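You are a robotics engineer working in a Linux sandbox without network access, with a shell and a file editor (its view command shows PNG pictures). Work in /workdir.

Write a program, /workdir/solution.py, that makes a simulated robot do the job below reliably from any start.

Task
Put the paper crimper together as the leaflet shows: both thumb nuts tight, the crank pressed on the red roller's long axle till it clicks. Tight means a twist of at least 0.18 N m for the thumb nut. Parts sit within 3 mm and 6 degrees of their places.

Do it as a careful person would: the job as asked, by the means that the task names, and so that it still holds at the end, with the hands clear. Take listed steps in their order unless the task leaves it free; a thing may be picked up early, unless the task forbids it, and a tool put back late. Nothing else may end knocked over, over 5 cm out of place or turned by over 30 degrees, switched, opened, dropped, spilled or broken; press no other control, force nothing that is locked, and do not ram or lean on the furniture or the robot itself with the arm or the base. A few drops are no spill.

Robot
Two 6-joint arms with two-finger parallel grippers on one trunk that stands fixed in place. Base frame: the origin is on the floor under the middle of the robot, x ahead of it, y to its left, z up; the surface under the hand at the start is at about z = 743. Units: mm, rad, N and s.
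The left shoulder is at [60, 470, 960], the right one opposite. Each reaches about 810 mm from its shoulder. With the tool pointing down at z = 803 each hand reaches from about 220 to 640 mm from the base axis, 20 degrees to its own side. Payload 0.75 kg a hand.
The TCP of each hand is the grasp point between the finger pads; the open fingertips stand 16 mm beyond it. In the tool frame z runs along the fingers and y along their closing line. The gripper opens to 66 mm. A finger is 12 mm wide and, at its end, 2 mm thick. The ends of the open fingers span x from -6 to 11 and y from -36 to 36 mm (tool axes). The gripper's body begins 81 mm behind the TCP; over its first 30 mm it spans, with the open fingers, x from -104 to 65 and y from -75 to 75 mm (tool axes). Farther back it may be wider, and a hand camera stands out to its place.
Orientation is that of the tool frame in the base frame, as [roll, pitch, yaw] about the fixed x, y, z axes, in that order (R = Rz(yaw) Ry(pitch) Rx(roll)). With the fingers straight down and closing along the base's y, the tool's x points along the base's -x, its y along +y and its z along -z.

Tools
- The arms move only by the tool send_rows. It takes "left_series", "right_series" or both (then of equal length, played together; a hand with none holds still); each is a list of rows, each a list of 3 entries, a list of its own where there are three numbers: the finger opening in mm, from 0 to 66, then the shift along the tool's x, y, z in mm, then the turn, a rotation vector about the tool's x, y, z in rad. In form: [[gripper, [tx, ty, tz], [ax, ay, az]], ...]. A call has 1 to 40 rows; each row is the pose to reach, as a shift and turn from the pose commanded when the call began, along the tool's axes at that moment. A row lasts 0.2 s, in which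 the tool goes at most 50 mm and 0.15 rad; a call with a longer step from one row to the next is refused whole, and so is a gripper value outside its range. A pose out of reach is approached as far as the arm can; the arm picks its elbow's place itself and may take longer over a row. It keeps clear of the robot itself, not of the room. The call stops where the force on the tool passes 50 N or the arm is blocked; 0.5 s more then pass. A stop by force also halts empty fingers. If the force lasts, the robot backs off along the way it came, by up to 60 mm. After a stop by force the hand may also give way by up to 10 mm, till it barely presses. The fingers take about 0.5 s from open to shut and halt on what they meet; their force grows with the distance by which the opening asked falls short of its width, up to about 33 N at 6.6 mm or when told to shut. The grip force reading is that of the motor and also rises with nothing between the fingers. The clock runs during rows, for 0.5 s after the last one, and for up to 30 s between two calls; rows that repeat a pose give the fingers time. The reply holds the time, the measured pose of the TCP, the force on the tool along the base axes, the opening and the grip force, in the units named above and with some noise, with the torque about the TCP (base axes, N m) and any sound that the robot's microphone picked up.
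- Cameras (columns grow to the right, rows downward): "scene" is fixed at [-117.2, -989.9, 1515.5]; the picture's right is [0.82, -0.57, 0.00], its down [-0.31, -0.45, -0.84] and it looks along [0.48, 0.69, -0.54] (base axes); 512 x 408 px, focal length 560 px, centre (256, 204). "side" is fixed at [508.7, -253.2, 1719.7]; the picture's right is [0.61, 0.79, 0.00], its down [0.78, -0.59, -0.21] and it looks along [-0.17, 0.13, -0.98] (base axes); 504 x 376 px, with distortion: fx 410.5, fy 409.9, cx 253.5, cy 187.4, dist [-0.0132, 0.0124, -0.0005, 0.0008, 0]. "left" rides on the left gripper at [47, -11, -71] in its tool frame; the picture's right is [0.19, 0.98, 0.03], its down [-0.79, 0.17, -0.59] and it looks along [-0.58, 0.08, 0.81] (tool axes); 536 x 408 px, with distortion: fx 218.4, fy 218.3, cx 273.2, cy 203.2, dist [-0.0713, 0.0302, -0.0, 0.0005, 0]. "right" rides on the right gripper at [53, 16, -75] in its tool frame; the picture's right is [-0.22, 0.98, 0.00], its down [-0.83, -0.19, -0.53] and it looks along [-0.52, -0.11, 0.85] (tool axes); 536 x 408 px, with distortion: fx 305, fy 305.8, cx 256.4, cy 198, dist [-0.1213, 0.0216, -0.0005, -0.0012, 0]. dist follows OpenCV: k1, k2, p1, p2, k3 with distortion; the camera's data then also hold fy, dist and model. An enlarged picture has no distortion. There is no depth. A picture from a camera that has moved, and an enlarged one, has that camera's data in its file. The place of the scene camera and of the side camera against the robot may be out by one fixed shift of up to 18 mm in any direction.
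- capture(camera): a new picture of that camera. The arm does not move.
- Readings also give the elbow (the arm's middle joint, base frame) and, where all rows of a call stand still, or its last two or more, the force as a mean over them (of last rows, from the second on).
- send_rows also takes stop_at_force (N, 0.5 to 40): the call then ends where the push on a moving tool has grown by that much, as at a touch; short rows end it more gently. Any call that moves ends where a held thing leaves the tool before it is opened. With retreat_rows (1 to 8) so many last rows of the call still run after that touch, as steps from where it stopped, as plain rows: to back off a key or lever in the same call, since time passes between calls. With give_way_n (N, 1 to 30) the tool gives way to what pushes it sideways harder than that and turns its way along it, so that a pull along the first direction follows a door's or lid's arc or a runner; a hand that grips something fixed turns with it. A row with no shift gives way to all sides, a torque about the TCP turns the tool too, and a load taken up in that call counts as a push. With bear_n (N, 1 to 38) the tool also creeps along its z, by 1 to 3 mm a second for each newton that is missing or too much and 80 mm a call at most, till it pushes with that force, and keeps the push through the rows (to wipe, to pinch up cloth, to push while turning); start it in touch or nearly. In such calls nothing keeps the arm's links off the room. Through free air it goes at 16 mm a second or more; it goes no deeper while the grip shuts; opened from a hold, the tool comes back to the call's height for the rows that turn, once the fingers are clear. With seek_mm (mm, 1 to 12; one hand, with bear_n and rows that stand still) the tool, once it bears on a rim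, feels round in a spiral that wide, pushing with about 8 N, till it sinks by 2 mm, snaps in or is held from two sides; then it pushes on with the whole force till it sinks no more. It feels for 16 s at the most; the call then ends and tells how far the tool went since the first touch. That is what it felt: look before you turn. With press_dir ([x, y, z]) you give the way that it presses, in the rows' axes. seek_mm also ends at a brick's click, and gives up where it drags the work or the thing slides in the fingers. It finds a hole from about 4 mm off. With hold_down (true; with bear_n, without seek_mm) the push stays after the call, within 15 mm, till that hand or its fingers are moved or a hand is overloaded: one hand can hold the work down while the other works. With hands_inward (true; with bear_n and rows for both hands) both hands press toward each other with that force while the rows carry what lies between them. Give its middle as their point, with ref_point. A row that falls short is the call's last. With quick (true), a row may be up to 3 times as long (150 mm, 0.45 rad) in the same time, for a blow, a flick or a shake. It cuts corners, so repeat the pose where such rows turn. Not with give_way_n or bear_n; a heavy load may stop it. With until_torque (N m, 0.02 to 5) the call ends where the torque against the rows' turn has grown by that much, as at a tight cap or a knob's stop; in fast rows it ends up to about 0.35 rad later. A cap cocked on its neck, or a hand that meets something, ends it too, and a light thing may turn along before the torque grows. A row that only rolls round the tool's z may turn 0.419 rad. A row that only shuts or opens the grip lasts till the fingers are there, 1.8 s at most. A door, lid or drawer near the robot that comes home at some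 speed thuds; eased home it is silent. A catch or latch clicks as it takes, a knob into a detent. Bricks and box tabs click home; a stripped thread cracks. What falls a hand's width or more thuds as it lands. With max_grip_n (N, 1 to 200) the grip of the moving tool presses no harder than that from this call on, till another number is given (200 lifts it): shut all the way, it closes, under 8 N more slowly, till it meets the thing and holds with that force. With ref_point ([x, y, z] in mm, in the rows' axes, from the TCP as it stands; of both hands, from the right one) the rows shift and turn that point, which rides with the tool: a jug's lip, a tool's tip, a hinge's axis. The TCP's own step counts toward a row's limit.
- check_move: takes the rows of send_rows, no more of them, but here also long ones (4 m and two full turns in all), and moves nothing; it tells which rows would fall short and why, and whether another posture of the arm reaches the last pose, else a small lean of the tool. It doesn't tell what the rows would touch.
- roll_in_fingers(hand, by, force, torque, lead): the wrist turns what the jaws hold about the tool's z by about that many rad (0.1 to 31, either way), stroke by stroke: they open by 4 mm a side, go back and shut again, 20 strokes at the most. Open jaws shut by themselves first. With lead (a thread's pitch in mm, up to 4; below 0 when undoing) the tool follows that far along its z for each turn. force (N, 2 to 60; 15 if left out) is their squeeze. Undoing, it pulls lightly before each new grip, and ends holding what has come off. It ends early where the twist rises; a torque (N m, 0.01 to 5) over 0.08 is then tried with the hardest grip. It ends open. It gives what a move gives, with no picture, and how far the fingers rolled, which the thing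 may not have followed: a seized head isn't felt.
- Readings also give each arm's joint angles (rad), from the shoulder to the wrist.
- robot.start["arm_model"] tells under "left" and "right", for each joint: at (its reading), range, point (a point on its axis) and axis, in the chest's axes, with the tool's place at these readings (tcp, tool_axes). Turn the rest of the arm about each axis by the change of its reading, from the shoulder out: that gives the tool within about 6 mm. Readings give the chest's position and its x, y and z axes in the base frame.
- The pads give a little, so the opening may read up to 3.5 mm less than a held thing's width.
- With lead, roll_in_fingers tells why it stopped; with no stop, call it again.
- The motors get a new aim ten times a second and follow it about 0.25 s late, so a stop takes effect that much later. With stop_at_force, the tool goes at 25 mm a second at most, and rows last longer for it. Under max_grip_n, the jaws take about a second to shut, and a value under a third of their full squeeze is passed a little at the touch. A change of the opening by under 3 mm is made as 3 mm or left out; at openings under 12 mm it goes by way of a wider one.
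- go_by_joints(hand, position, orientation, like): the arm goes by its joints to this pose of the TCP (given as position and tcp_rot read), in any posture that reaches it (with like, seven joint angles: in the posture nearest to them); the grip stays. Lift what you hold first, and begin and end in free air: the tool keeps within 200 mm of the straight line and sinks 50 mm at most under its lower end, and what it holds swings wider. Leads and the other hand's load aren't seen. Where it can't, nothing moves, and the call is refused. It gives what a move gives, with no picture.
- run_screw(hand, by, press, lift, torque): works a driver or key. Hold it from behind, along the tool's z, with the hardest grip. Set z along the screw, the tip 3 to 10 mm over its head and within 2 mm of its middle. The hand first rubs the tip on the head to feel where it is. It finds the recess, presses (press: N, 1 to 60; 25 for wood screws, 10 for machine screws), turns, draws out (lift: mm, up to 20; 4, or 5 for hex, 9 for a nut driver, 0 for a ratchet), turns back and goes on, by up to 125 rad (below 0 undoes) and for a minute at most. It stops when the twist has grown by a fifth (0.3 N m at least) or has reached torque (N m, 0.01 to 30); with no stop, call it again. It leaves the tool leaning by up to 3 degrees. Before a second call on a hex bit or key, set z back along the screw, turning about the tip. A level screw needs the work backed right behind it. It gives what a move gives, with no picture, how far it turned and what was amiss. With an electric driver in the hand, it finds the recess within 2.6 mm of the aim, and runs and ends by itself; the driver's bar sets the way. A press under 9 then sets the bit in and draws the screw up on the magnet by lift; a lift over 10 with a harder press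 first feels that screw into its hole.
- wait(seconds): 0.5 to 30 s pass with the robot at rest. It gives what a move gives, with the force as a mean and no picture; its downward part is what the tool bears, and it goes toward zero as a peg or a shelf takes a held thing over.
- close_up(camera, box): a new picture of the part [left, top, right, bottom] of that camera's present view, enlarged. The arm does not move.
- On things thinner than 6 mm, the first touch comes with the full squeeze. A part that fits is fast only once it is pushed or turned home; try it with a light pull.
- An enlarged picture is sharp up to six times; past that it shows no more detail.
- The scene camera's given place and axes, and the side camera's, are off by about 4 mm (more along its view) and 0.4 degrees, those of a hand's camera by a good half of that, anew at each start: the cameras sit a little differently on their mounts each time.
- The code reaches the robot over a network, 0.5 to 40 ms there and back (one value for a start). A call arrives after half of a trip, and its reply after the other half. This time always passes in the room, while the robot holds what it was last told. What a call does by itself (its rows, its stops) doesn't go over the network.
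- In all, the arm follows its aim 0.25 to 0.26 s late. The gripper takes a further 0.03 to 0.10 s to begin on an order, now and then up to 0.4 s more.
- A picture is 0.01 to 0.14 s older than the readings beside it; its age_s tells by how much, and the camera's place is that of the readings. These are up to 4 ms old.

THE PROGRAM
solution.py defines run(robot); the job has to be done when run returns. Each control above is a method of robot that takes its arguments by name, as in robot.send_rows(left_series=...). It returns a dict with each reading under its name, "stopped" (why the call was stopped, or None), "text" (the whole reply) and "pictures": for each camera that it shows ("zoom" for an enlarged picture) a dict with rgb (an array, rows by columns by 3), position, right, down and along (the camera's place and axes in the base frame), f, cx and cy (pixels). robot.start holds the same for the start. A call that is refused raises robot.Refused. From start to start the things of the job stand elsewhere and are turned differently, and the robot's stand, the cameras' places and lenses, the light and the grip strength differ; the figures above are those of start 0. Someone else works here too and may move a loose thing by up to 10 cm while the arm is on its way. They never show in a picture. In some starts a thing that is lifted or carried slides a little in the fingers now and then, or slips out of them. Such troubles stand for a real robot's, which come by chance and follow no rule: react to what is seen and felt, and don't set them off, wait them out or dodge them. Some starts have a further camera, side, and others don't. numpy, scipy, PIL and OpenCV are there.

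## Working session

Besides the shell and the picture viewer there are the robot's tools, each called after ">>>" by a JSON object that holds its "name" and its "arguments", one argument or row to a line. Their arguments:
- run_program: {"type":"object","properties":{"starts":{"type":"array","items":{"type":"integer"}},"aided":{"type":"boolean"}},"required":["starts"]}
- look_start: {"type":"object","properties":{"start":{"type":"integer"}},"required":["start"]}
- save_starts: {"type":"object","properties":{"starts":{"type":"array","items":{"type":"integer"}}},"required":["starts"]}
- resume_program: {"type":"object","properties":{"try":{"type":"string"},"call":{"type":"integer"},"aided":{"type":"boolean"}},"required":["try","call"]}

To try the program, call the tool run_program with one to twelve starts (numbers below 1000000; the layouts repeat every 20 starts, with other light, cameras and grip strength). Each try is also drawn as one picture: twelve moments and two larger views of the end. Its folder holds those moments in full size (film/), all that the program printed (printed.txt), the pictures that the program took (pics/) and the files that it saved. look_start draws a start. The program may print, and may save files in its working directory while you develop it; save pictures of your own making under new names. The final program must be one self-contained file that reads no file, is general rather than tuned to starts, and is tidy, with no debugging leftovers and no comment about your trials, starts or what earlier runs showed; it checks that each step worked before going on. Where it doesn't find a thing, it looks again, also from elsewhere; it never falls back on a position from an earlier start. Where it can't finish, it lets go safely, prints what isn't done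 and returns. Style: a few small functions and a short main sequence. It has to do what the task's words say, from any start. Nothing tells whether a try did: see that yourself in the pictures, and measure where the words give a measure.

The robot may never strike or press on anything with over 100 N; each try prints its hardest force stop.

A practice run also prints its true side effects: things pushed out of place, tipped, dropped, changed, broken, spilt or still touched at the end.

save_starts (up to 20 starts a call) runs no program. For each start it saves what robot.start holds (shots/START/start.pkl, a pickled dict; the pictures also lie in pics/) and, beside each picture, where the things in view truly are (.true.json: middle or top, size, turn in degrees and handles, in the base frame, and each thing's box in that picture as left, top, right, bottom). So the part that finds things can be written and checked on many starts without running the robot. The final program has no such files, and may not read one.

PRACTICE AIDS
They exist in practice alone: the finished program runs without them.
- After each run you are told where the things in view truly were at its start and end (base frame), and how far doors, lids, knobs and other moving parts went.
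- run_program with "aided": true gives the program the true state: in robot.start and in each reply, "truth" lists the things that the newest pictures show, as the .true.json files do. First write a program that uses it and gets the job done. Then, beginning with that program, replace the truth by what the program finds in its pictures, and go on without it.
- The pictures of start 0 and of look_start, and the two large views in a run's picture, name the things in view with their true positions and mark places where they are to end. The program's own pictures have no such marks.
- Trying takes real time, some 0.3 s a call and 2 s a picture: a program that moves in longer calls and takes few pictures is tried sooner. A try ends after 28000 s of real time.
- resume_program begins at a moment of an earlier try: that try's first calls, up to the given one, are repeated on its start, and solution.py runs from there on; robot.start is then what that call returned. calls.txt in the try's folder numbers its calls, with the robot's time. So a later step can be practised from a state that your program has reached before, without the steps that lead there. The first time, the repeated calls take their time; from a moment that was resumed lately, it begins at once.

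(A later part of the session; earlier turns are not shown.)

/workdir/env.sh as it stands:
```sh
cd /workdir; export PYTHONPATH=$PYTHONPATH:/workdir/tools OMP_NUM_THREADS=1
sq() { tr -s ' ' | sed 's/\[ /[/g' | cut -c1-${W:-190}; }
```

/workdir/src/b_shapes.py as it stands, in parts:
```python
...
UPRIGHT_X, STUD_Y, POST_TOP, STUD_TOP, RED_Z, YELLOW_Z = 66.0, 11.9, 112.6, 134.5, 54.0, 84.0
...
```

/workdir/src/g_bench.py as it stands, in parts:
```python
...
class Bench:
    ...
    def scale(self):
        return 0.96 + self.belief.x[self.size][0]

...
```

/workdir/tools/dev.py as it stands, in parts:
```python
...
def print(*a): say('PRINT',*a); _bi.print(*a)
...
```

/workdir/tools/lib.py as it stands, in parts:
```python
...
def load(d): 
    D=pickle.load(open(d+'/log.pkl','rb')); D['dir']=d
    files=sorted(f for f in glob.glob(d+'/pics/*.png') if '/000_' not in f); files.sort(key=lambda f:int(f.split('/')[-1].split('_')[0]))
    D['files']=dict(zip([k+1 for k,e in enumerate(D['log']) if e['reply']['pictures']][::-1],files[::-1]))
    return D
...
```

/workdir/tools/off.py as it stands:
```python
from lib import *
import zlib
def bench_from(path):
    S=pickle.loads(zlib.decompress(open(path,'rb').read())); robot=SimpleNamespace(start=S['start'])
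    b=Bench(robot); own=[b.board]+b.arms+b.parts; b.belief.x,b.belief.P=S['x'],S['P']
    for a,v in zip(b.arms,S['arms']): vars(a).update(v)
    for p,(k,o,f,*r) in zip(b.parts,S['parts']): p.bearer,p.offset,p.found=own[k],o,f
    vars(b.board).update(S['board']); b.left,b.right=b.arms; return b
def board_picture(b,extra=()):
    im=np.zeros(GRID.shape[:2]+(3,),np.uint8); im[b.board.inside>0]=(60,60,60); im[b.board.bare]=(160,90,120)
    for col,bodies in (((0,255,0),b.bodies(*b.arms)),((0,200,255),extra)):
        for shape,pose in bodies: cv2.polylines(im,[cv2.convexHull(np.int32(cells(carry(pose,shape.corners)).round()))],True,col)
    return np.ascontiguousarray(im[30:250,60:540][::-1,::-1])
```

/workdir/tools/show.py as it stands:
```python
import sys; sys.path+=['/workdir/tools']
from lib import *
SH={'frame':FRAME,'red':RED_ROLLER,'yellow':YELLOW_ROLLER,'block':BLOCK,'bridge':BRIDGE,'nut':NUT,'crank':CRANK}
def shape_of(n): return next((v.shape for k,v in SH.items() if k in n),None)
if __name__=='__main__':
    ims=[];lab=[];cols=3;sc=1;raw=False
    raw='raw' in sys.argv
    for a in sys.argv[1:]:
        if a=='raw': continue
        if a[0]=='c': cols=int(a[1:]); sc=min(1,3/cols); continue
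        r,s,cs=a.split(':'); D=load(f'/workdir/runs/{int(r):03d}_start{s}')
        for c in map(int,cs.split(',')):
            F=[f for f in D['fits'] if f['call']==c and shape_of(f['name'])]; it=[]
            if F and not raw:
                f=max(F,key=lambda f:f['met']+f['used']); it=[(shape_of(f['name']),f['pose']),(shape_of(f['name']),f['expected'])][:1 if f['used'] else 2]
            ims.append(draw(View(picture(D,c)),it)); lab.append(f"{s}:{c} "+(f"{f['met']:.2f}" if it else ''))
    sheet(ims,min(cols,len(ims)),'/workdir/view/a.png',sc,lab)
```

```bash
. /workdir/env.sh; cd /workdir; tools/lg 31 219 | grep "examine crank\|saw crank\|PRINT" | awk '$0~/PRINT|saw/ || ($4>"[54" && $4<"[61" && $5>220 && $5<320)' | head -50; tools/lg 29 185 | grep "examine crank\|saw crank\|PRINT" | awk '$0~/PRINT|saw/ || ($4>"[59" && $4<"[67" && $5>60 && $5<160)' | head -20
```

```text
[34] examine crank [582. 258. 748.] 0.52 1.00
[69] examine crank [580. 260. 748.] 0.68 0.32
[75] examine crank [582. 258. 748.] 0.61 1.00
[75] saw crank met 0.61 shown 1.00 chi 0 off [0. 0. 0.4 -0.9 0.9 -0.]
[664] saw crank met 0.65 shown 1.00 chi 2 off [-0.4 0.9 -0.5 -0.1 0.4 0.8]
[665] examine crank [583. 259. 748.] 0.63 1.00
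[665] saw crank met 0.63 shown 1.00 chi 0 off [0. 0. 0.2 -0.7 0.7 -0.]
[667] saw crank met 0.72 shown 1.00 chi 1 off [-0.6 0.2 0.9 -0.3 0.3 -0.5]
[669] saw crank met 0.57 shown 0.90 chi 9 off [1. 0.2 -1.6 -0.1 0.4 1.1]
[671] saw crank met 0.57 shown 0.64 chi 1 off [-0.4 -0.3 2.6 0.2 -1.2 -1.9]
[680] saw crank met 0.69 shown 0.19 chi 4 off [-0.5 -0.8 1.1 -1.3 1.7 2.1]
[686] saw crank met 0.78 shown 0.86 chi 16 off [-2.3 2.1 -1.5 0.6 1.2 1.1]
[695] saw crank met 0.79 shown 0.18 chi 0 off [-0.5 -0.1 1.9 1.1 0.4 0.5]
[705] saw crank met 0.75 shown 0.12 chi 1 off [1.4 0.4 -1.6 -0.1 1.2 2.4]
[864] PRINT Trouble: not found: crank
[984] PRINT Trouble: not found: crank
[1096] saw crank met 0.52 shown 0.51 chi 251 off [0. -0. 112.4 4.8 -35.3 0.]
[1096] PRINT Trouble: not found: 
[1155] saw crank met 0.58 shown 1.00 chi 0 off [-0. 0. -4.7 0. 0.7 -0.]
[1157] saw crank met 0.62 shown 1.00 chi 0 off [0. -0.1 0.5 -0.2 0.4 0.2]
[1158] saw crank met 0.59 shown 1.00 chi 0 off [0. 0. -0.7 0.3 -0.3 -0.]
[1160] saw crank met 0.63 shown 1.00 chi 2 off [0.9 -1.6 -0.5 -0.3 -0.3 1.4]
[1162] saw crank met 0.53 shown 0.92 chi 1 off [0.1 1.5 -4.5 -0.9 -0.2 -1.5]
[1164] saw crank met 0.48 shown 0.55 chi 15 off [-0.9 0.4 2.8 0. -0.3 -0.2]
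[1176] saw crank met 0.72 shown 0.20 chi 12 off [0.1 -0.8 6.3 -1.9 -5.1 -3.4]
[1182] saw crank met 0.74 shown 0.72 chi 1 off [-4.6 2.9 1.4 2.1 -2.4 -8.9]
[1191] saw crank met 0.73 shown 0.20 chi 1 off [3.6 -2.8 4. -4.8 -2.5 6.6]
[1201] saw crank met 0.72 shown 0.20 chi 2 off [1. 0.5 -1.7 -3.6 4.8 1.9]
[1269] saw crank met 0.60 shown 1.00 chi 0 off [-0. -0. 4.5 -0.4 1.2 0.]
[1271] saw crank met 0.72 shown 1.00 chi 1 off [0.4 0.2 0.4 -0.1 0.4 0.5]
[1272] saw crank met 0.63 shown 1.00 chi 0 off [0. -0. 0.1 -0.2 0.2 0.]
[1274] saw crank met 0.77 shown 1.00 chi 0 off [-0.2 0.1 0.6 0.2 0.1 0.1]
[1276] saw crank met 0.53 shown 1.00 chi 6 off [0.9 0.4 -1.8 0.6 0.5 0.7]
[1278] saw crank met 0.53 shown 0.61 chi 6 off [-0.4 0.2 0.6 0. -0.3 0.]
[1285] saw crank met 0.68 shown 0.22 chi 3 off [-0.4 -1.8 2.6 -0.1 -0.5 -0.5]
[1291] saw crank met 0.82 shown 0.84 chi 8 off [-1.8 2.8 1.3 0.5 0.3 -0.9]
[1300] saw crank met 0.64 shown 0.17 chi 2 off [-0.4 -1.5 2.5 -1.3 1.1 0.9]
[1382] saw crank met 0.58 shown 1.00 chi 2 off [0. 0. -11.4 0.5 -5.6 0.]
[1384] saw crank met 0.62 shown 1.00 chi 1 off [0.8 -0.2 0.6 0.1 0.3 0.6]
[1385] saw crank met 0.64 shown 1.00 chi 0 off [0. 0. 0.2 0.5 0.5 -0.]
[1387] saw crank met 0.66 shown 0.96 chi 1 off [-0.7 -0.7 -1.1 -0.3 -0.7 -0.6]
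[1389] saw crank met 0.74 shown 1.00 chi 1 off [-0.3 0.2 0.5 -0. -0.6 0.5]
[1391] saw crank met 0.70 shown 1.00 chi 1 off [-0. -0.1 -0.1 0. -0.5 0.4]
[1399] saw crank met 0.73 shown 0.88 chi 3 off [0.9 -0.4 -0. 0.4 -0.7 -0.3]
[1405] saw crank met 0.69 shown 0.73 chi 6 off [-1.1 1.3 0.1 -0.4 0.1 0.2]
[1414] saw crank met 0.73 shown 0.88 chi 1 off [0.3 -0.1 -0.3 0.2 -0.1 0.3]
[1424] saw crank met 0.69 shown 0.92 chi 11 off [0.4 -0. -0.1 0. -2.1 1.]
[1424] PRINT Trouble: the crank has missed the axle
[1441] saw crank met 0.70 shown 0.93 chi 11 off [0.5 -0.1 -0.2 0.4 -2. 1.3]
[1450] saw crank met 0.66 shown 1.00 chi 2 off [1.4 0.5 1.3 0. 0.3 1.]
[37] examine crank [635. 120. 754.] 0.56 1.00
[89] examine crank [635. 118. 754.] 0.65 0.30
[117] examine crank [635. 120. 754.] 0.45 0.90
[134] PRINT Trouble: not found: crank
[179] examine crank [638. 122. 753.] 0.57 1.00
[179] saw crank met 0.57 shown 1.00 chi 0 off [-0. 0. -2.2 1.3 1.3 -0.]
[753] saw crank met 0.71 shown 1.00 chi 1 off [-0.5 0.5 0.5 -0.2 0.2 -0.9]
[754] examine crank [634. 119. 756.] 0.65 1.00
[754] saw crank met 0.65 shown 1.00 chi 0 off [0. 0. 0.4 -0.2 0.4 0.]
[756] saw crank met 0.57 shown 1.00 chi 2 off [0.2 0.6 0.4 -0.1 0.5 0.2]
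[758] saw crank met 0.56 shown 1.00 chi 5 off [-0. 0. -1.7 -0.3 0.4 -0.2]
[760] saw crank met 0.59 shown 1.00 chi 4 off [0.2 0. -1.5 -0.1 -0. 0.2]
[768] saw crank met 0.70 shown 0.86 chi 8 off [-0.2 0.6 2.6 -6.5 -2.1 -0.6]
[777] saw crank met 0.65 shown 1.00 chi 0 off [0.2 0.3 0.9 -0.4 0.4 -0.4]
[778] saw crank met 0.64 shown 1.00 chi 0 off [-0. 0. 3.4 -1.5 1.3 0.]
[780] saw crank met 0.58 shown 1.00 chi 1 off [-0.1 -0.7 1.1 0. 0.5 0.7]
[782] saw crank met 0.54 shown 0.91 chi 12 off [1.7 0.5 -1.5 -0.2 0.6 0.8]
[784] saw crank met 0.50 shown 0.60 chi 10 off [-0.8 -0.3 0.9 0. 1.5 -0.3]
[792] saw crank met 0.64 shown 0.18 chi 3 off [0.6 -0.2 2.3 0.3 -0.6 -0.6]
[798] saw crank met 0.77 shown 0.67 chi 12 off [-1.2 0.7 0.7 -2.3 0.2 -0.9]
```

```bash
. /workdir/env.sh; cd /workdir; W=170 tools/lg 31 219 667 750 | grep -v "anchor" | sed 's/ met / /; s/ shown / /; s/the left tool went since the first touch//' | sed -n '1,2p;18,90p'; tools/ev 31 219 750 1506 | grep -v MISSED
```

```text
[667] saw crank 0.72 1.00 chi 1 off [-0.6 0.2 0.9 -0.3 0.3 -0.5]
[667] PLAN crank left [548.4 281.7 747.7] up [-0. -0. 1.] w 17.3 lean [1.3 -19.5] [19.5 -13.9] seat [329. 77.]
[686] saw crank 0.78 0.86 chi 16 off [-2.3 2.1 -1.5 0.6 1.2 1.1]
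[690] saw frame 0.85 0.21 chi 8 off [-0.8 0.6 -0.3 0.4 0.1 0.1]
[691] glide [0.4 -0.1 -3.1 -0.4 0.3 0.2] [-0. 1. 4.]
[692] glide [0.5 0.1 3.7 0.3 -0.1 0.1] [-1. -4. 14.]
[693] press [-0.1 -0.2 -0.3 0.1 -0.1 -0.1] [4. -4. 29.]
[694] saw frame 0.61 0.22 chi 2 off [0.1 -0.8 -0. -0.3 -0.1 0.5]
[695] saw crank 0.79 0.18 chi 0 off [-0.5 -0.1 1.9 1.1 0.4 0.5]
[696] glide [0.4 0.2 0.5 -0.1 -0. -0.1] [-5. 4. 2.]
[697] glide [0.2 0.6 0.8 -0. 0.1 -0.2] [-5. 5. 2.]
[698] glide [1.1 0.1 -0.6 0. -0.1 -0.1] [-5. 5. 1.]
[699] glide [0.7 0.5 -0.8 0.3 0.3 -0.2] [-5. 5. 2.]
[700] press [0. 0. 0. 0. 0. 0.] [5. -1. 27.]
[701] TEXT : [-4.2, -1.6, 1.6]
[704] saw frame 0.74 0.23 chi 5 off [-0.7 2.7 -0.6 -0.3 -0.1 1.]
[705] saw crank 0.75 0.12 chi 1 off [1.4 0.4 -1.6 -0.1 1.2 2.4]
[707] glide [0.4 -1.1 0.3 0.1 -0.3 0.] [4. -6. -4.]
[708] glide [0.5 -0.8 0.8 -0.1 -0.3 0.] [5. -6. -3.]
[709] glide [0.1 -0.2 -0.1 -0. -0.1 0.2] [0. 0. -5.]
[710] press [0.2 0.1 -0.7 0.2 -0.2 -0.1] [3. -2. 29.]
[711] grip 0.0
[712] saw frame 0.67 0.24 chi 2 off [0.4 -0.3 -1.1 -0.1 -0.2 -0.]
[713] glide [0.8 -0.4 1.9 -0.2 -0.1 -0.1] [5. -6. -3.]
[714] glide [-0.1 2.3 1. 0.3 0.2 -0.1] [-6. 10. 8.]
[715] glide [0.2 9.7 0.3 0.6 0.5 -0.6] [-12. 22. 17.]
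[716] glide [2.4 12. -0.6 1. 0.6 -0.4] [-16. 30. 23.]
[717] press [0. -0.1 0. -0. 0. 0.] [6. -3. 30.]
[719] press [-0.2 0.1 0.1 -0.1 -0.1 -0.1] [6. -5. 28.]
[720] press [-11.2 -23.4 7.2 -2.2 -0.8 -1.3] [1. 0. -3.]
[721] press [-0.1 0.1 -0. 0. -0.2 -0.1] [5. -8. 30.]
[722] press [-0.7 -6.2 1.7 -0.5 -0.6 0.] [-4. 18. -5.]
[723] press [-0.1 -0.1 0.1 0.1 -0.1 0.] [7. -5. 29.]
[724] press [1.2 -0.6 0.2 -0.2 -0.4 -0.2] [-8. 28. -5.]
[725] press [-0. 0.1 0. -0.1 -0. 0.1] [9. -7. 28.]
[726] press [1.6 -0.4 0.4 0.2 -0.1 0.3] [-9. 34. -1.]
[727] press [0. -0.1 0. -0. 0. 0.] [7. -9. 29.]
[728] press [1.9 -0.5 0.8 0.2 -0.3 0.2] [-7. 35. -0.]
[729] press [0. -0.5 0. -0. 0. 0.] [5. -10. 30.]
[730] press [1.5 -1.6 0.7 -0.1 -0.3 0.3] [-7. 35. -2.]
[731] press [0.1 -1.1 -0. -0.1 0.1 -0.] [7. -10. 31.]
[732] press [1.1 -1.2 0. -0.1 -0.4 0.3] [-8. 36. -2.]
[734] grip 0.0
[735] glide [0.6 -4.3 -0.3 -0.5 -0.4 0.] [5. -4. -5.]
[737] grip 0.0
[738] glide [-0.4 -1. 0.6 0.1 -0.1 -0.4] [0. 1. -4.]
[744] MISSED False crank by left ['0.28/0.93', '0.19/1.00', '0.17/1.00']
[745] saw frame 0.78 0.21 chi 1 off [-8.8 -0.5 -0.5 0.2 0.2 -1.]
[746] rate crank [7 8 6 6 6 9 7 15 9 11 16 13 13 14 14 12 9 9 15 14 12 11 9 8 7 8 6 6 6 9 7 15 9 11 16 13 13 14 14 12 9 9 15 14 12 11 9 8 7 8 6 6 6 9 7 15 9 11 16 13 13 1
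 15 14 12 11 9 8]
[747] MISSED False crank by left ['0.25/1.00', '0.15/0.98', '0.22/0.90']
[749] MISSED False crank by left ['0.07/0.95', '0.08/0.95', '0.07/0.94']
[750] saw frame 0.75 0.47 chi 4 off [-0.6 -0. 0.1 0.3 -0.2 -0.3]
[762] SITS crank False let go at [0.7 0.8 0.1 -102 -1.8 0.3] seen [0 0 0 0 0 0]
[864] PRINT Trouble: not found: crank
[984] PRINT Trouble: not found: crank
[1096] PRINT Trouble: not found: 
[1106] SLIDE [342 -15] 99 to [388 -62] 120 4
[1126] SLID [383 -61] 121
[1160] PLAN crank left [359.8 80.6 747.7] lean [-3.9 19.1] [19.5 -13.9] seat [339 11]
[1197] TEXT : [8.5, -11.8, 1.9]| 2 (left hand): it sank and bears again, or is held from two sides*
[1258] SITS crank False let go at [0.5 3 -1.9 -136.8 -0.5 1.4] seen [0 0 0 0 0 0]
[1274] PLAN crank left [373.1 27.5 747.8] lean [-1.2 23.9] [19.5 -13.9] seat [367 2]
[1306] TEXT : [0.9, -0.3, 7.6]
[1367] SITS crank False let go at [6.3 -0.6 2.2 -0.6 -5.4 -1.5] seen [0 0 0 0 0 0]
[1387] PLAN crank left [360.3 27.2 747.8] up [0 0 -1] lean [12.3 25.7] [28.5 -12.8] seat [367 -1]
[1420] TEXT : [2.8, -2.2, 1.9]
[1424] PRINT Trouble: the crank has missed the axle
[1453] PLAN crank left [500 199.7 747.8] up [0 0 -1] lean [0.2 19.5] [19.5 -13.9] seat [368 -3]
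[1485] TEXT : [5.0, -4.6, 1.2]|heard: snap| 2 (left hand): it sank and bears again, or is held from two sides*
```

View /workdir/runs/031_start219/film.png

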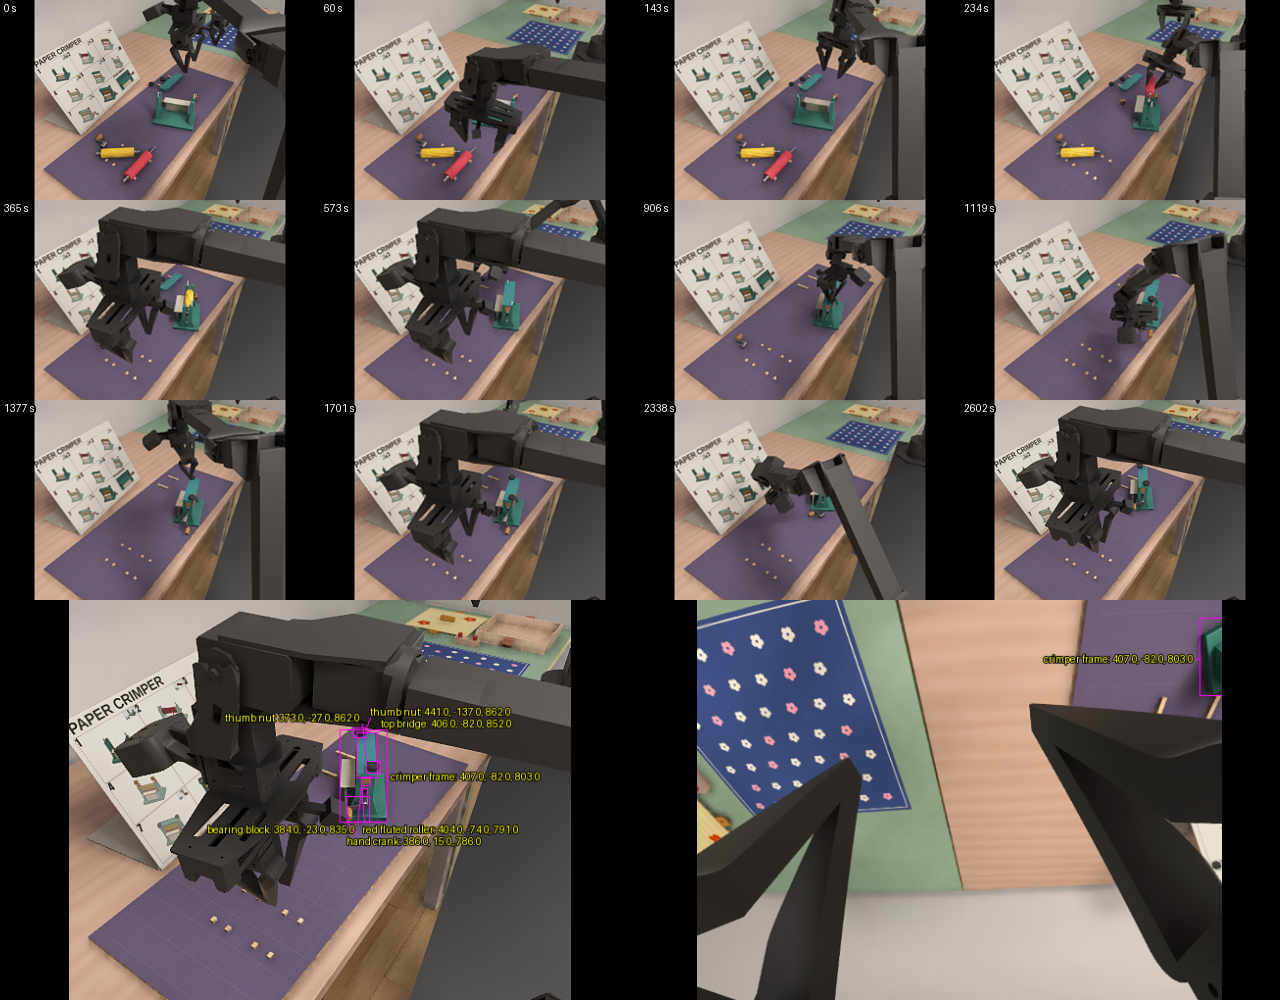

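```bash
. /workdir/env.sh; cd /workdir; python tools/show.py 31:219:686,694,695,704,705,712,1201,1414,1424 c3
```

```text
(no output)
```

View /workdir/view/a.png

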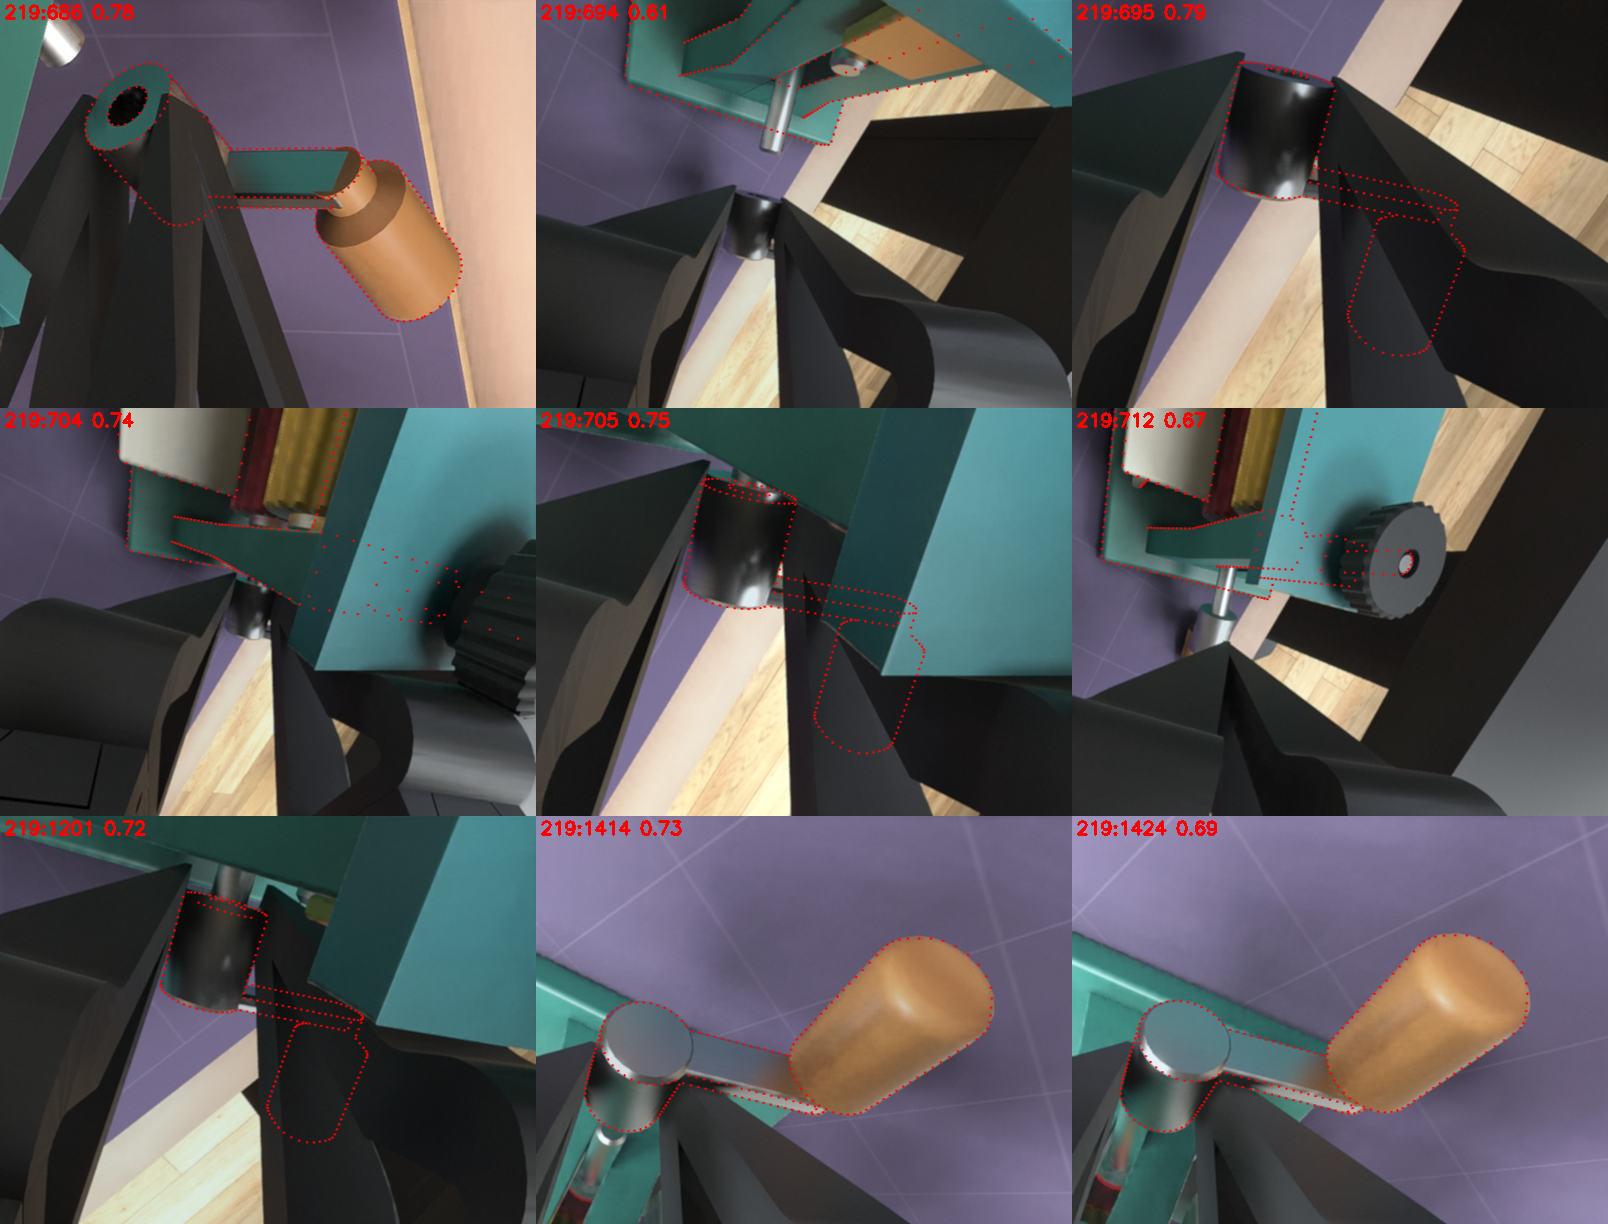

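```bash
. /workdir/env.sh; cd /workdir; for s in 218 210 200 212 213 214 215 217 238; do echo $s; W=200 tools/lg 31 $s | awk '/SNAP at_crank/{f=1} f' | grep "PLAN\|TEXT\|PRINT\|SLID\|SITS" | sed 's/the \(left\|right\) tool went since the first touch//; s/up \[[^]]*\]//; s/stopped in row.*//' | cut -c1-150; done; W=170 tools/lg 31 219 1190 1232 | grep -v "anchor" | sed 's/ met / /; s/ shown / /; s/the left tool went since the first touch//'
```

```text
218
[846] PLAN crank left [624.8 169.3 762.3]  w 18.0 lean [-8.7 11.9] [-14.8 -0.] place [425. 25.]
[869] PLAN crank left [428.6 24.8 762.2]  w 18.0 lean [-0.7 28.5] [28.5 -0.] seat [348. -144.]
[902] TEXT : [1.6, -3.1, -0.4]|heard: snap|
[921] SITS crank True let go at [-2.6 -0.3 0.6 97.3 -1.4 -1.1] seen [-0. -0.4 -0.4 0. -0.7 0.2]
210
[801] PLAN crank left [656.2 156.7 750.9]  w 17.3 lean [-20.6 19.8] [28.5 -12.8] seat [357. -41.]
[834] TEXT : [0.8, -1.3, 0.2]|heard: snap|
[853] SITS crank True let go at [-1.2 -0.3 -0.9 3.4 -1.9 -0.] seen [-0.1 0.1 -0. -0. 2.3 -0.1]
200
[701] PLAN crank left [538.9 79.4 760.7]  w 17.3 lean [-11.7 15.5] [-19.5 -0.] place [438. 175.]
[724] PLAN crank left [438.4 174.9 760.7]  w 17.3 lean [19.5 0.1] [19.5 -0.] seat [333. -18.]
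[761] TEXT : [-2.0, -1.0, 0.6]
[778] TEXT heard: snap
[793] SITS crank True let go at [3.5 -0.8 0.2 92. 0.2 0.6] seen [-1.6 1.6 0.4 -0. 0.7 -0.7]
212
[631] PLAN crank left [529.1 270.7 749.7]  w 17.6 lean [-18.7 -5.6] [19.5 -13.9] seat [287. 57.]
[665] TEXT : [0.2, -2.6, 0.9]|heard: snap|
[684] SITS crank True let go at [-1.4 -0. 0.5 1.5 1. -0.8] seen [-0.2 -0. -0.3 0. -0. 0.]
213
[814] PLAN crank left [521.6 295.5 753.9]  w 17.6 lean [-0. -0.] [0. 0.] place [375. 38.]
[837] PLAN crank left [376.6 37.3 753.7]  w 17.6 lean [-25. -13.7] [28.5 -0.] seat [384. -104.]
[872] TEXT : [1.3, -2.5, 0.3]|heard: snap|
[891] SITS crank True let go at [-0.5 -0.2 0.1 1. -2. -0.] seen [0.4 0.1 -0.4 -0. 0.1 0.3]
214
[665] PLAN crank left [477.2 281. 760.6]  w 17.8 lean [-6.6 18.4] [19.5 -13.9] seat [340. 36.]
[697] TEXT : [0.5, -0.5, 0.9]|heard: snap|
[716] SITS crank True let go at [-0.7 -0.1 0.5 -1.8 -0.9 -0.3] seen [-0.1 -0.1 -1.1 0. -0.6 -0.]
215
[673] PLAN crank left [499.6 149.8 749.7]  w 17.9 lean [-12.6 14.8] [19.5 -13.9] seat [283. 14.]
[710] TEXT : [0.2, -1.1, 1.0]
[714] PRINT Trouble: the crank has missed the axle
[743] PLAN crank left [449.1 225.3 749.9]  w 17.8 lean [16.9 -9.7] [19.5 -13.9] seat [282. 12.]
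[778] TEXT : [2.3, -1.9, 1.8]|heard: snap|
[797] SITS crank True let go at [-0.9 -1.3 -0.6 113.7 0.8 -1.1] seen [-0. -0.5 -0.1 -0. -0.1 0.7]
217
[670] PLAN crank left [540.1 225.9 758.3]  w 17.1 lean [8.8 17.4] [19.5 -13.9] seat [310. 68.]
[704] TEXT : [0.5, -1.0, 1.5]|heard: snap|
[723] SITS crank True let go at [-1.2 -0.2 0.6 1.7 -0.2 -0.] seen [-0.5 -0.2 -0.6 -0. 0.1 0.3]
238
[904] PLAN crank left [624.1 169.8 761.7]  w 17.9 lean [-8.9 11.7] [-14.8 -0.] place [425. 25.]
[928] PLAN crank left [424.9 25.2 761.8]  w 17.9 lean [0.2 28.5] [28.5 -0.] seat [355. -139.]
[961] TEXT : [0.5, -1.1, 0.3]|heard: snap|
[980] SITS crank True let go at [-0. 0.3 -0.1 89.9 -1. -0.4] seen [0.1 -1. 0.2 -0. -0.4 0.8]
[1190] saw frame 0.73 0.24 chi 6 off [0.3 -0.7 0.8 -0.5 -0.1 0.4]
[1191] saw crank 0.73 0.20 chi 1 off [3.6 -2.8 4. -4.8 -2.5 6.6]
[1192] glide [-0.1 -1.3 0.3 -0.1 -0.1 -0.3] [4. -6. -5.]
[1193] glide [-1.3 1. -1.1 0.1 0.2 -0.2] [-4. 5. 3.]
[1194] glide [0. 0.3 -0.2 0.1 0.3 0.] [-5. 7. 3.]
[1195] glide [-0.4 1.5 -0.6 0.2 0.4 0.] [-6. 10. 8.]
[1196] press [0. 0. 0. 0. 0. 0.] [4. -4. 24.]
[1197] TEXT : [8.5, -11.8, 1.9]|stopped in row 2 (left hand): it sank and bears again, or is held from two sides*
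[1200] saw frame 0.70 0.23 chi 3 off [0. 0.7 -0.9 -0.3 -0.1 -0.4]
[1201] saw crank 0.72 0.20 chi 2 off [1. 0.5 -1.7 -3.6 4.8 1.9]
[1203] glide [1.3 -0.4 0.2 -0. 0.3 0.2] [4. -6. -4.]
[1204] glide [0.9 -1.2 -0. -0.3 0.3 0.3] [4. -7. -5.]
[1205] glide [0.4 -0.6 0.6 -0.3 0. -0.2] [5. -5. -3.]
[1206] press [-0.3 0. -0.6 0. -0.2 0.] [5. -2. 23.]
[1207] grip 0.0
[1208] saw frame 0.76 0.28 chi 1 off [-0.2 -0.1 -0.5 0. 0. 0.2]
[1209] glide [0.1 -0.3 1.2 0.2 0. 0.1] [5. -5. -3.]
[1210] glide [0. 2. 1.3 0.2 0.1 0.1] [-8. 14. 11.]
[1211] glide [-2.4 8.1 0.8 0.8 0.8 -0.6] [-16. 30. 22.]
[1212] glide [-0.2 6.8 0.2 0.5 0.7 -0.6] [-18. 33. 25.]
[1213] press [0.1 -0.3 -0.1 -0. 0. 0.] [6. -3. 28.]
[1215] press [-0.3 0.4 0.3 0. 0.1 0.] [9. -6. 30.]
[1216] press [8.8 -12.3 10.8 -2.3 -1.8 0.9] [0. 0. -2.]
[1217] press [-0.1 0.1 0.1 0. -0. -0.] [10. -7. 29.]
[1218] press [4.3 -6.4 6.2 -1.2 -1. 0.2] [-10. 17. 0.]
[1219] press [0. 0. 0. 0. 0. 0.] [10. -8. 27.]
[1220] press [0.1 -0.2 0.4 0. -0.1 -0.1] [-19. 29. 1.]
[1221] press [0.1 -0.1 -0. -0. 0. -0.] [8. -11. 30.]
[1222] press [0.3 -0.9 0.8 -0.1 -0.2 0.] [-22. 32. 0.]
[1223] press [0.2 -0.3 0. 0. -0. -0.1] [8. -10. 30.]
[1224] press [4.5 -3.1 4. -0.7 -0.8 0.1] [-19. 32. -2.]
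[1225] press [0.1 -0.1 0. 0. -0.2 0.] [10. -9. 30.]
[1226] press [8.2 -0.1 1. -0.3 -0.8 1.] [-17. 28. -9.]
[1227] press [0.4 -0.6 0. -0.2 -0. -0.2] [9. -9. 30.]
[1228] press [7.1 -0.7 1.3 -0.5 -1.1 1.] [-16. 26. -9.]
[1230] grip 0.0
[1231] glide [1.2 -6.5 -0. -0.3 -0.6 0.2] [4. -5. -4.]
```

```bash
. /workdir/env.sh; cd /workdir; cat > exp/t41.py <<'E'
import sys,re; sys.path+=['/workdir/tools']
from off import *
for a in sys.argv[1:]:
    r,s,c0,c1=map(int,a.split(':')); d=f'/workdir/runs/{r:03d}_start{s}'
    b=bench_from(sorted(glob.glob(f'/workdir/runs/*_start{s}/snap_at_crank.pkl'))[-1])
    D=pickle.load(open(d+'/log.pkl','rb')); print(a)
    for c in range(c0,c1+1):
        e=D['log'][c-1]; m=e.get('move')
        if not m or m['parts']['crank'][1]!=m['arm']: continue
        F=m['parts']['frame'][0]; G=inv(F)@m['parts']['crank'][0]
        print(' ',c,(G[:3,3]-b.scale()*np.array([88,0,RED_Z])).round(1),'axis',G[1:3,0].round(2),'F',(np.array(e['reply'][m['arm']+'_force'])@F[:3,:3]).round(),'w',e['reply'][m['arm']+'_gripper_width'],e['reply'][m['arm']+'_grip_force'])
E
python exp/t41.py 31:219:1415:1423 31:219:1301:1309 31:219:696:703 31:219:1480:1488 31:215:704:713 31:215:773:781 31:200:756:764 31:210:829:837 31:238:956:964
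```

```text
31:219:1415:1423
  1415 [26.6  0.2 -0.9] axis [0. 0.] F [6. 2. 3.] w 16.1 33.2
  1416 [21.6 -0.7 -0.4] axis [-0.    0.01] F [7. 2. 2.] w 16.1 32.7
  1417 [16.4 -1.7 -0.6] axis [-0.  0.] F [10.  2.  2.] w 16.1 33.1
  1418 [16.4 -2.3 -3. ] axis [-0.    0.01] F [14.  2.  4.] w 16.1 33.1
  1422 [14.2 -4.3 -1.5] axis [-0.04  0.06] F [-0. -2.  1.] w 16.1 32.8
31:219:1301:1309
  1301 [24.6  0.8 -0.7] axis [ 0. -0.] F [8. 2. 2.] w 15.4 32.8
  1302 [20.7  0.5 -0.5] axis [ 0. -0.] F [7. 2. 1.] w 15.4 33.1
  1303 [15.9 -0.3 -1. ] axis [ 0. -0.] F [7. 3. 1.] w 15.4 32.9
  1304 [12.9 -0.3 -1. ] axis [ 0. -0.] F [7. 3. 1.] w 15.4 33.2
  1308 [ 4.4 -2.   2.4] axis [-0.04  0.1 ] F [ 5.  1. -5.] w 15.4 32.8
31:219:696:703
  696 [25.  -0.4  0.5] axis [-0. -0.] F [5. 4. 2.] w 16.1 33.0
  697 [21.5 -0.3  0.8] axis [-0. -0.] F [5. 4. 2.] w 16.1 33.1
  698 [16.9 -1.1 -0.6] axis [-0.  0.] F [5. 4. 1.] w 16.1 32.8
  699 [13.4 -0.7 -0.8] axis [-0.    0.01] F [5. 4. 2.] w 16.1 32.4
  703 [-0.4  3.4  0.8] axis [-0.01  0.01] F [ 0.  0. -1.] w 16.1 33.4
31:219:1480:1488
  1480 [24.8  0.3 -0.7] axis [-0.01 -0.  ] F [6. 2. 1.] w 16.1 33.3
  1481 [20.  -0.8 -0.1] axis [0. 0.] F [8. 4. 0.] w 16.1 32.4
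  1482 [15.3  0.3  0.4] axis [0. 0.] F [4. 1. 2.] w 16.1 32.8
  1483 [13.5 -0.3 -0.3] axis [-0.  0.] F [8. 2. 1.] w 16.1 33.3
  1487 [-6.2 -3.6  1. ] axis [-0.04 -0.02] F [ 6.  2. -2.] w 16.1 33.3
31:215:704:713
  705 [24.6  0.5 -0.6] axis [0. 0.] F [6. 2. 1.] w 16.8 32.8
  706 [21.3  0.5 -0.1] axis [ 0. -0.] F [6. 2. 1.] w 16.8 32.8
  707 [17.3 -0.6 -1.3] axis [-0. -0.] F [6. 2. 1.] w 16.8 32.5
  708 [16.1 -1.4 -2.1] axis [0. 0.] F [9. 3. 1.] w 16.8 33.3
  712 [15.4 -1.8 -2.8] axis [-0.01  0.03] F [-2. -2. -1.] w 16.8 33.0
31:215:773:781
  773 [20.8  1.  -0.1] axis [0. 0.] F [6. 3. 1.] w 16.8 33.0
  774 [20.2  0.1 -0.3] axis [0. 0.] F [-6. -3. -4.] w 16.8 33.1
  775 [16.2  0.9 -0.3] axis [0. 0.] F [6. 3. 1.] w 16.8 33.0
  776 [14.8  0.2 -0. ] axis [0. 0.] F [5. 3. 1.] w 16.8 33.0
  780 [-2.1 -1.   1.6] axis [-0.03 -0.  ] F [-3. -0. -4.] w 16.8 33.0
31:200:756:764
  756 [25.4  0.5 -0.7] axis [-0.01 -0.  ] F [5. 4. 0.] w 16.2 32.7
  757 [21.3 -0.  -0.4] axis [0. 0.] F [6. 4. 0.] w 16.2 32.9
  758 [17.4 -0.3  0.2] axis [0. 0.] F [ 6.  5. -0.] w 16.2 33.1
  759 [13.3 -0.5 -0.4] axis [0. 0.] F [6. 5. 1.] w 16.2 33.0
  763 [2.9 1.2 0.3] axis [ 0.   -0.01] F [ 1.  1. -1.] w 16.2 33.9
31:210:829:837
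  829 [25.4 -0.   0.3] axis [ 0.01 -0.  ] F [6. 2. 2.] w 16.1 33.2
  830 [21.   0.7  0.4] axis [ 0. -0.] F [7. 1. 1.] w 16.1 33.0
  831 [16.7 -0.6  0.1] axis [-0.  0.] F [8. 1. 1.] w 16.1 33.2
  832 [12.7 -0.1 -0.4] axis [-0.    0.01] F [8. 1. 1.] w 16.1 32.9
  836 [-1.2 -0.  -0.8] axis [-0.    0.03] F [ 5. -1.  4.] w 16.1 33.1
31:238:956:964
  956 [25.9 -1.5 -0.2] axis [-0.  0.] F [12. -1.  1.] w 16.8 33.1
  957 [21.   0.7  0.6] axis [0. 0.] F [ 4. -0.  1.] w 16.8 32.8
  958 [16.1  0.3 -0.8] axis [ 0. -0.] F [13. -1.  1.] w 16.8 33.0
  959 [15.3  0.5 -0.3] axis [-0. -0.] F [11. -1.  2.] w 16.8 32.8
  963 [-0.7  0.4  0.3] axis [0.01 0.02] F [-11.   0.   3.] w 16.8 32.5
```

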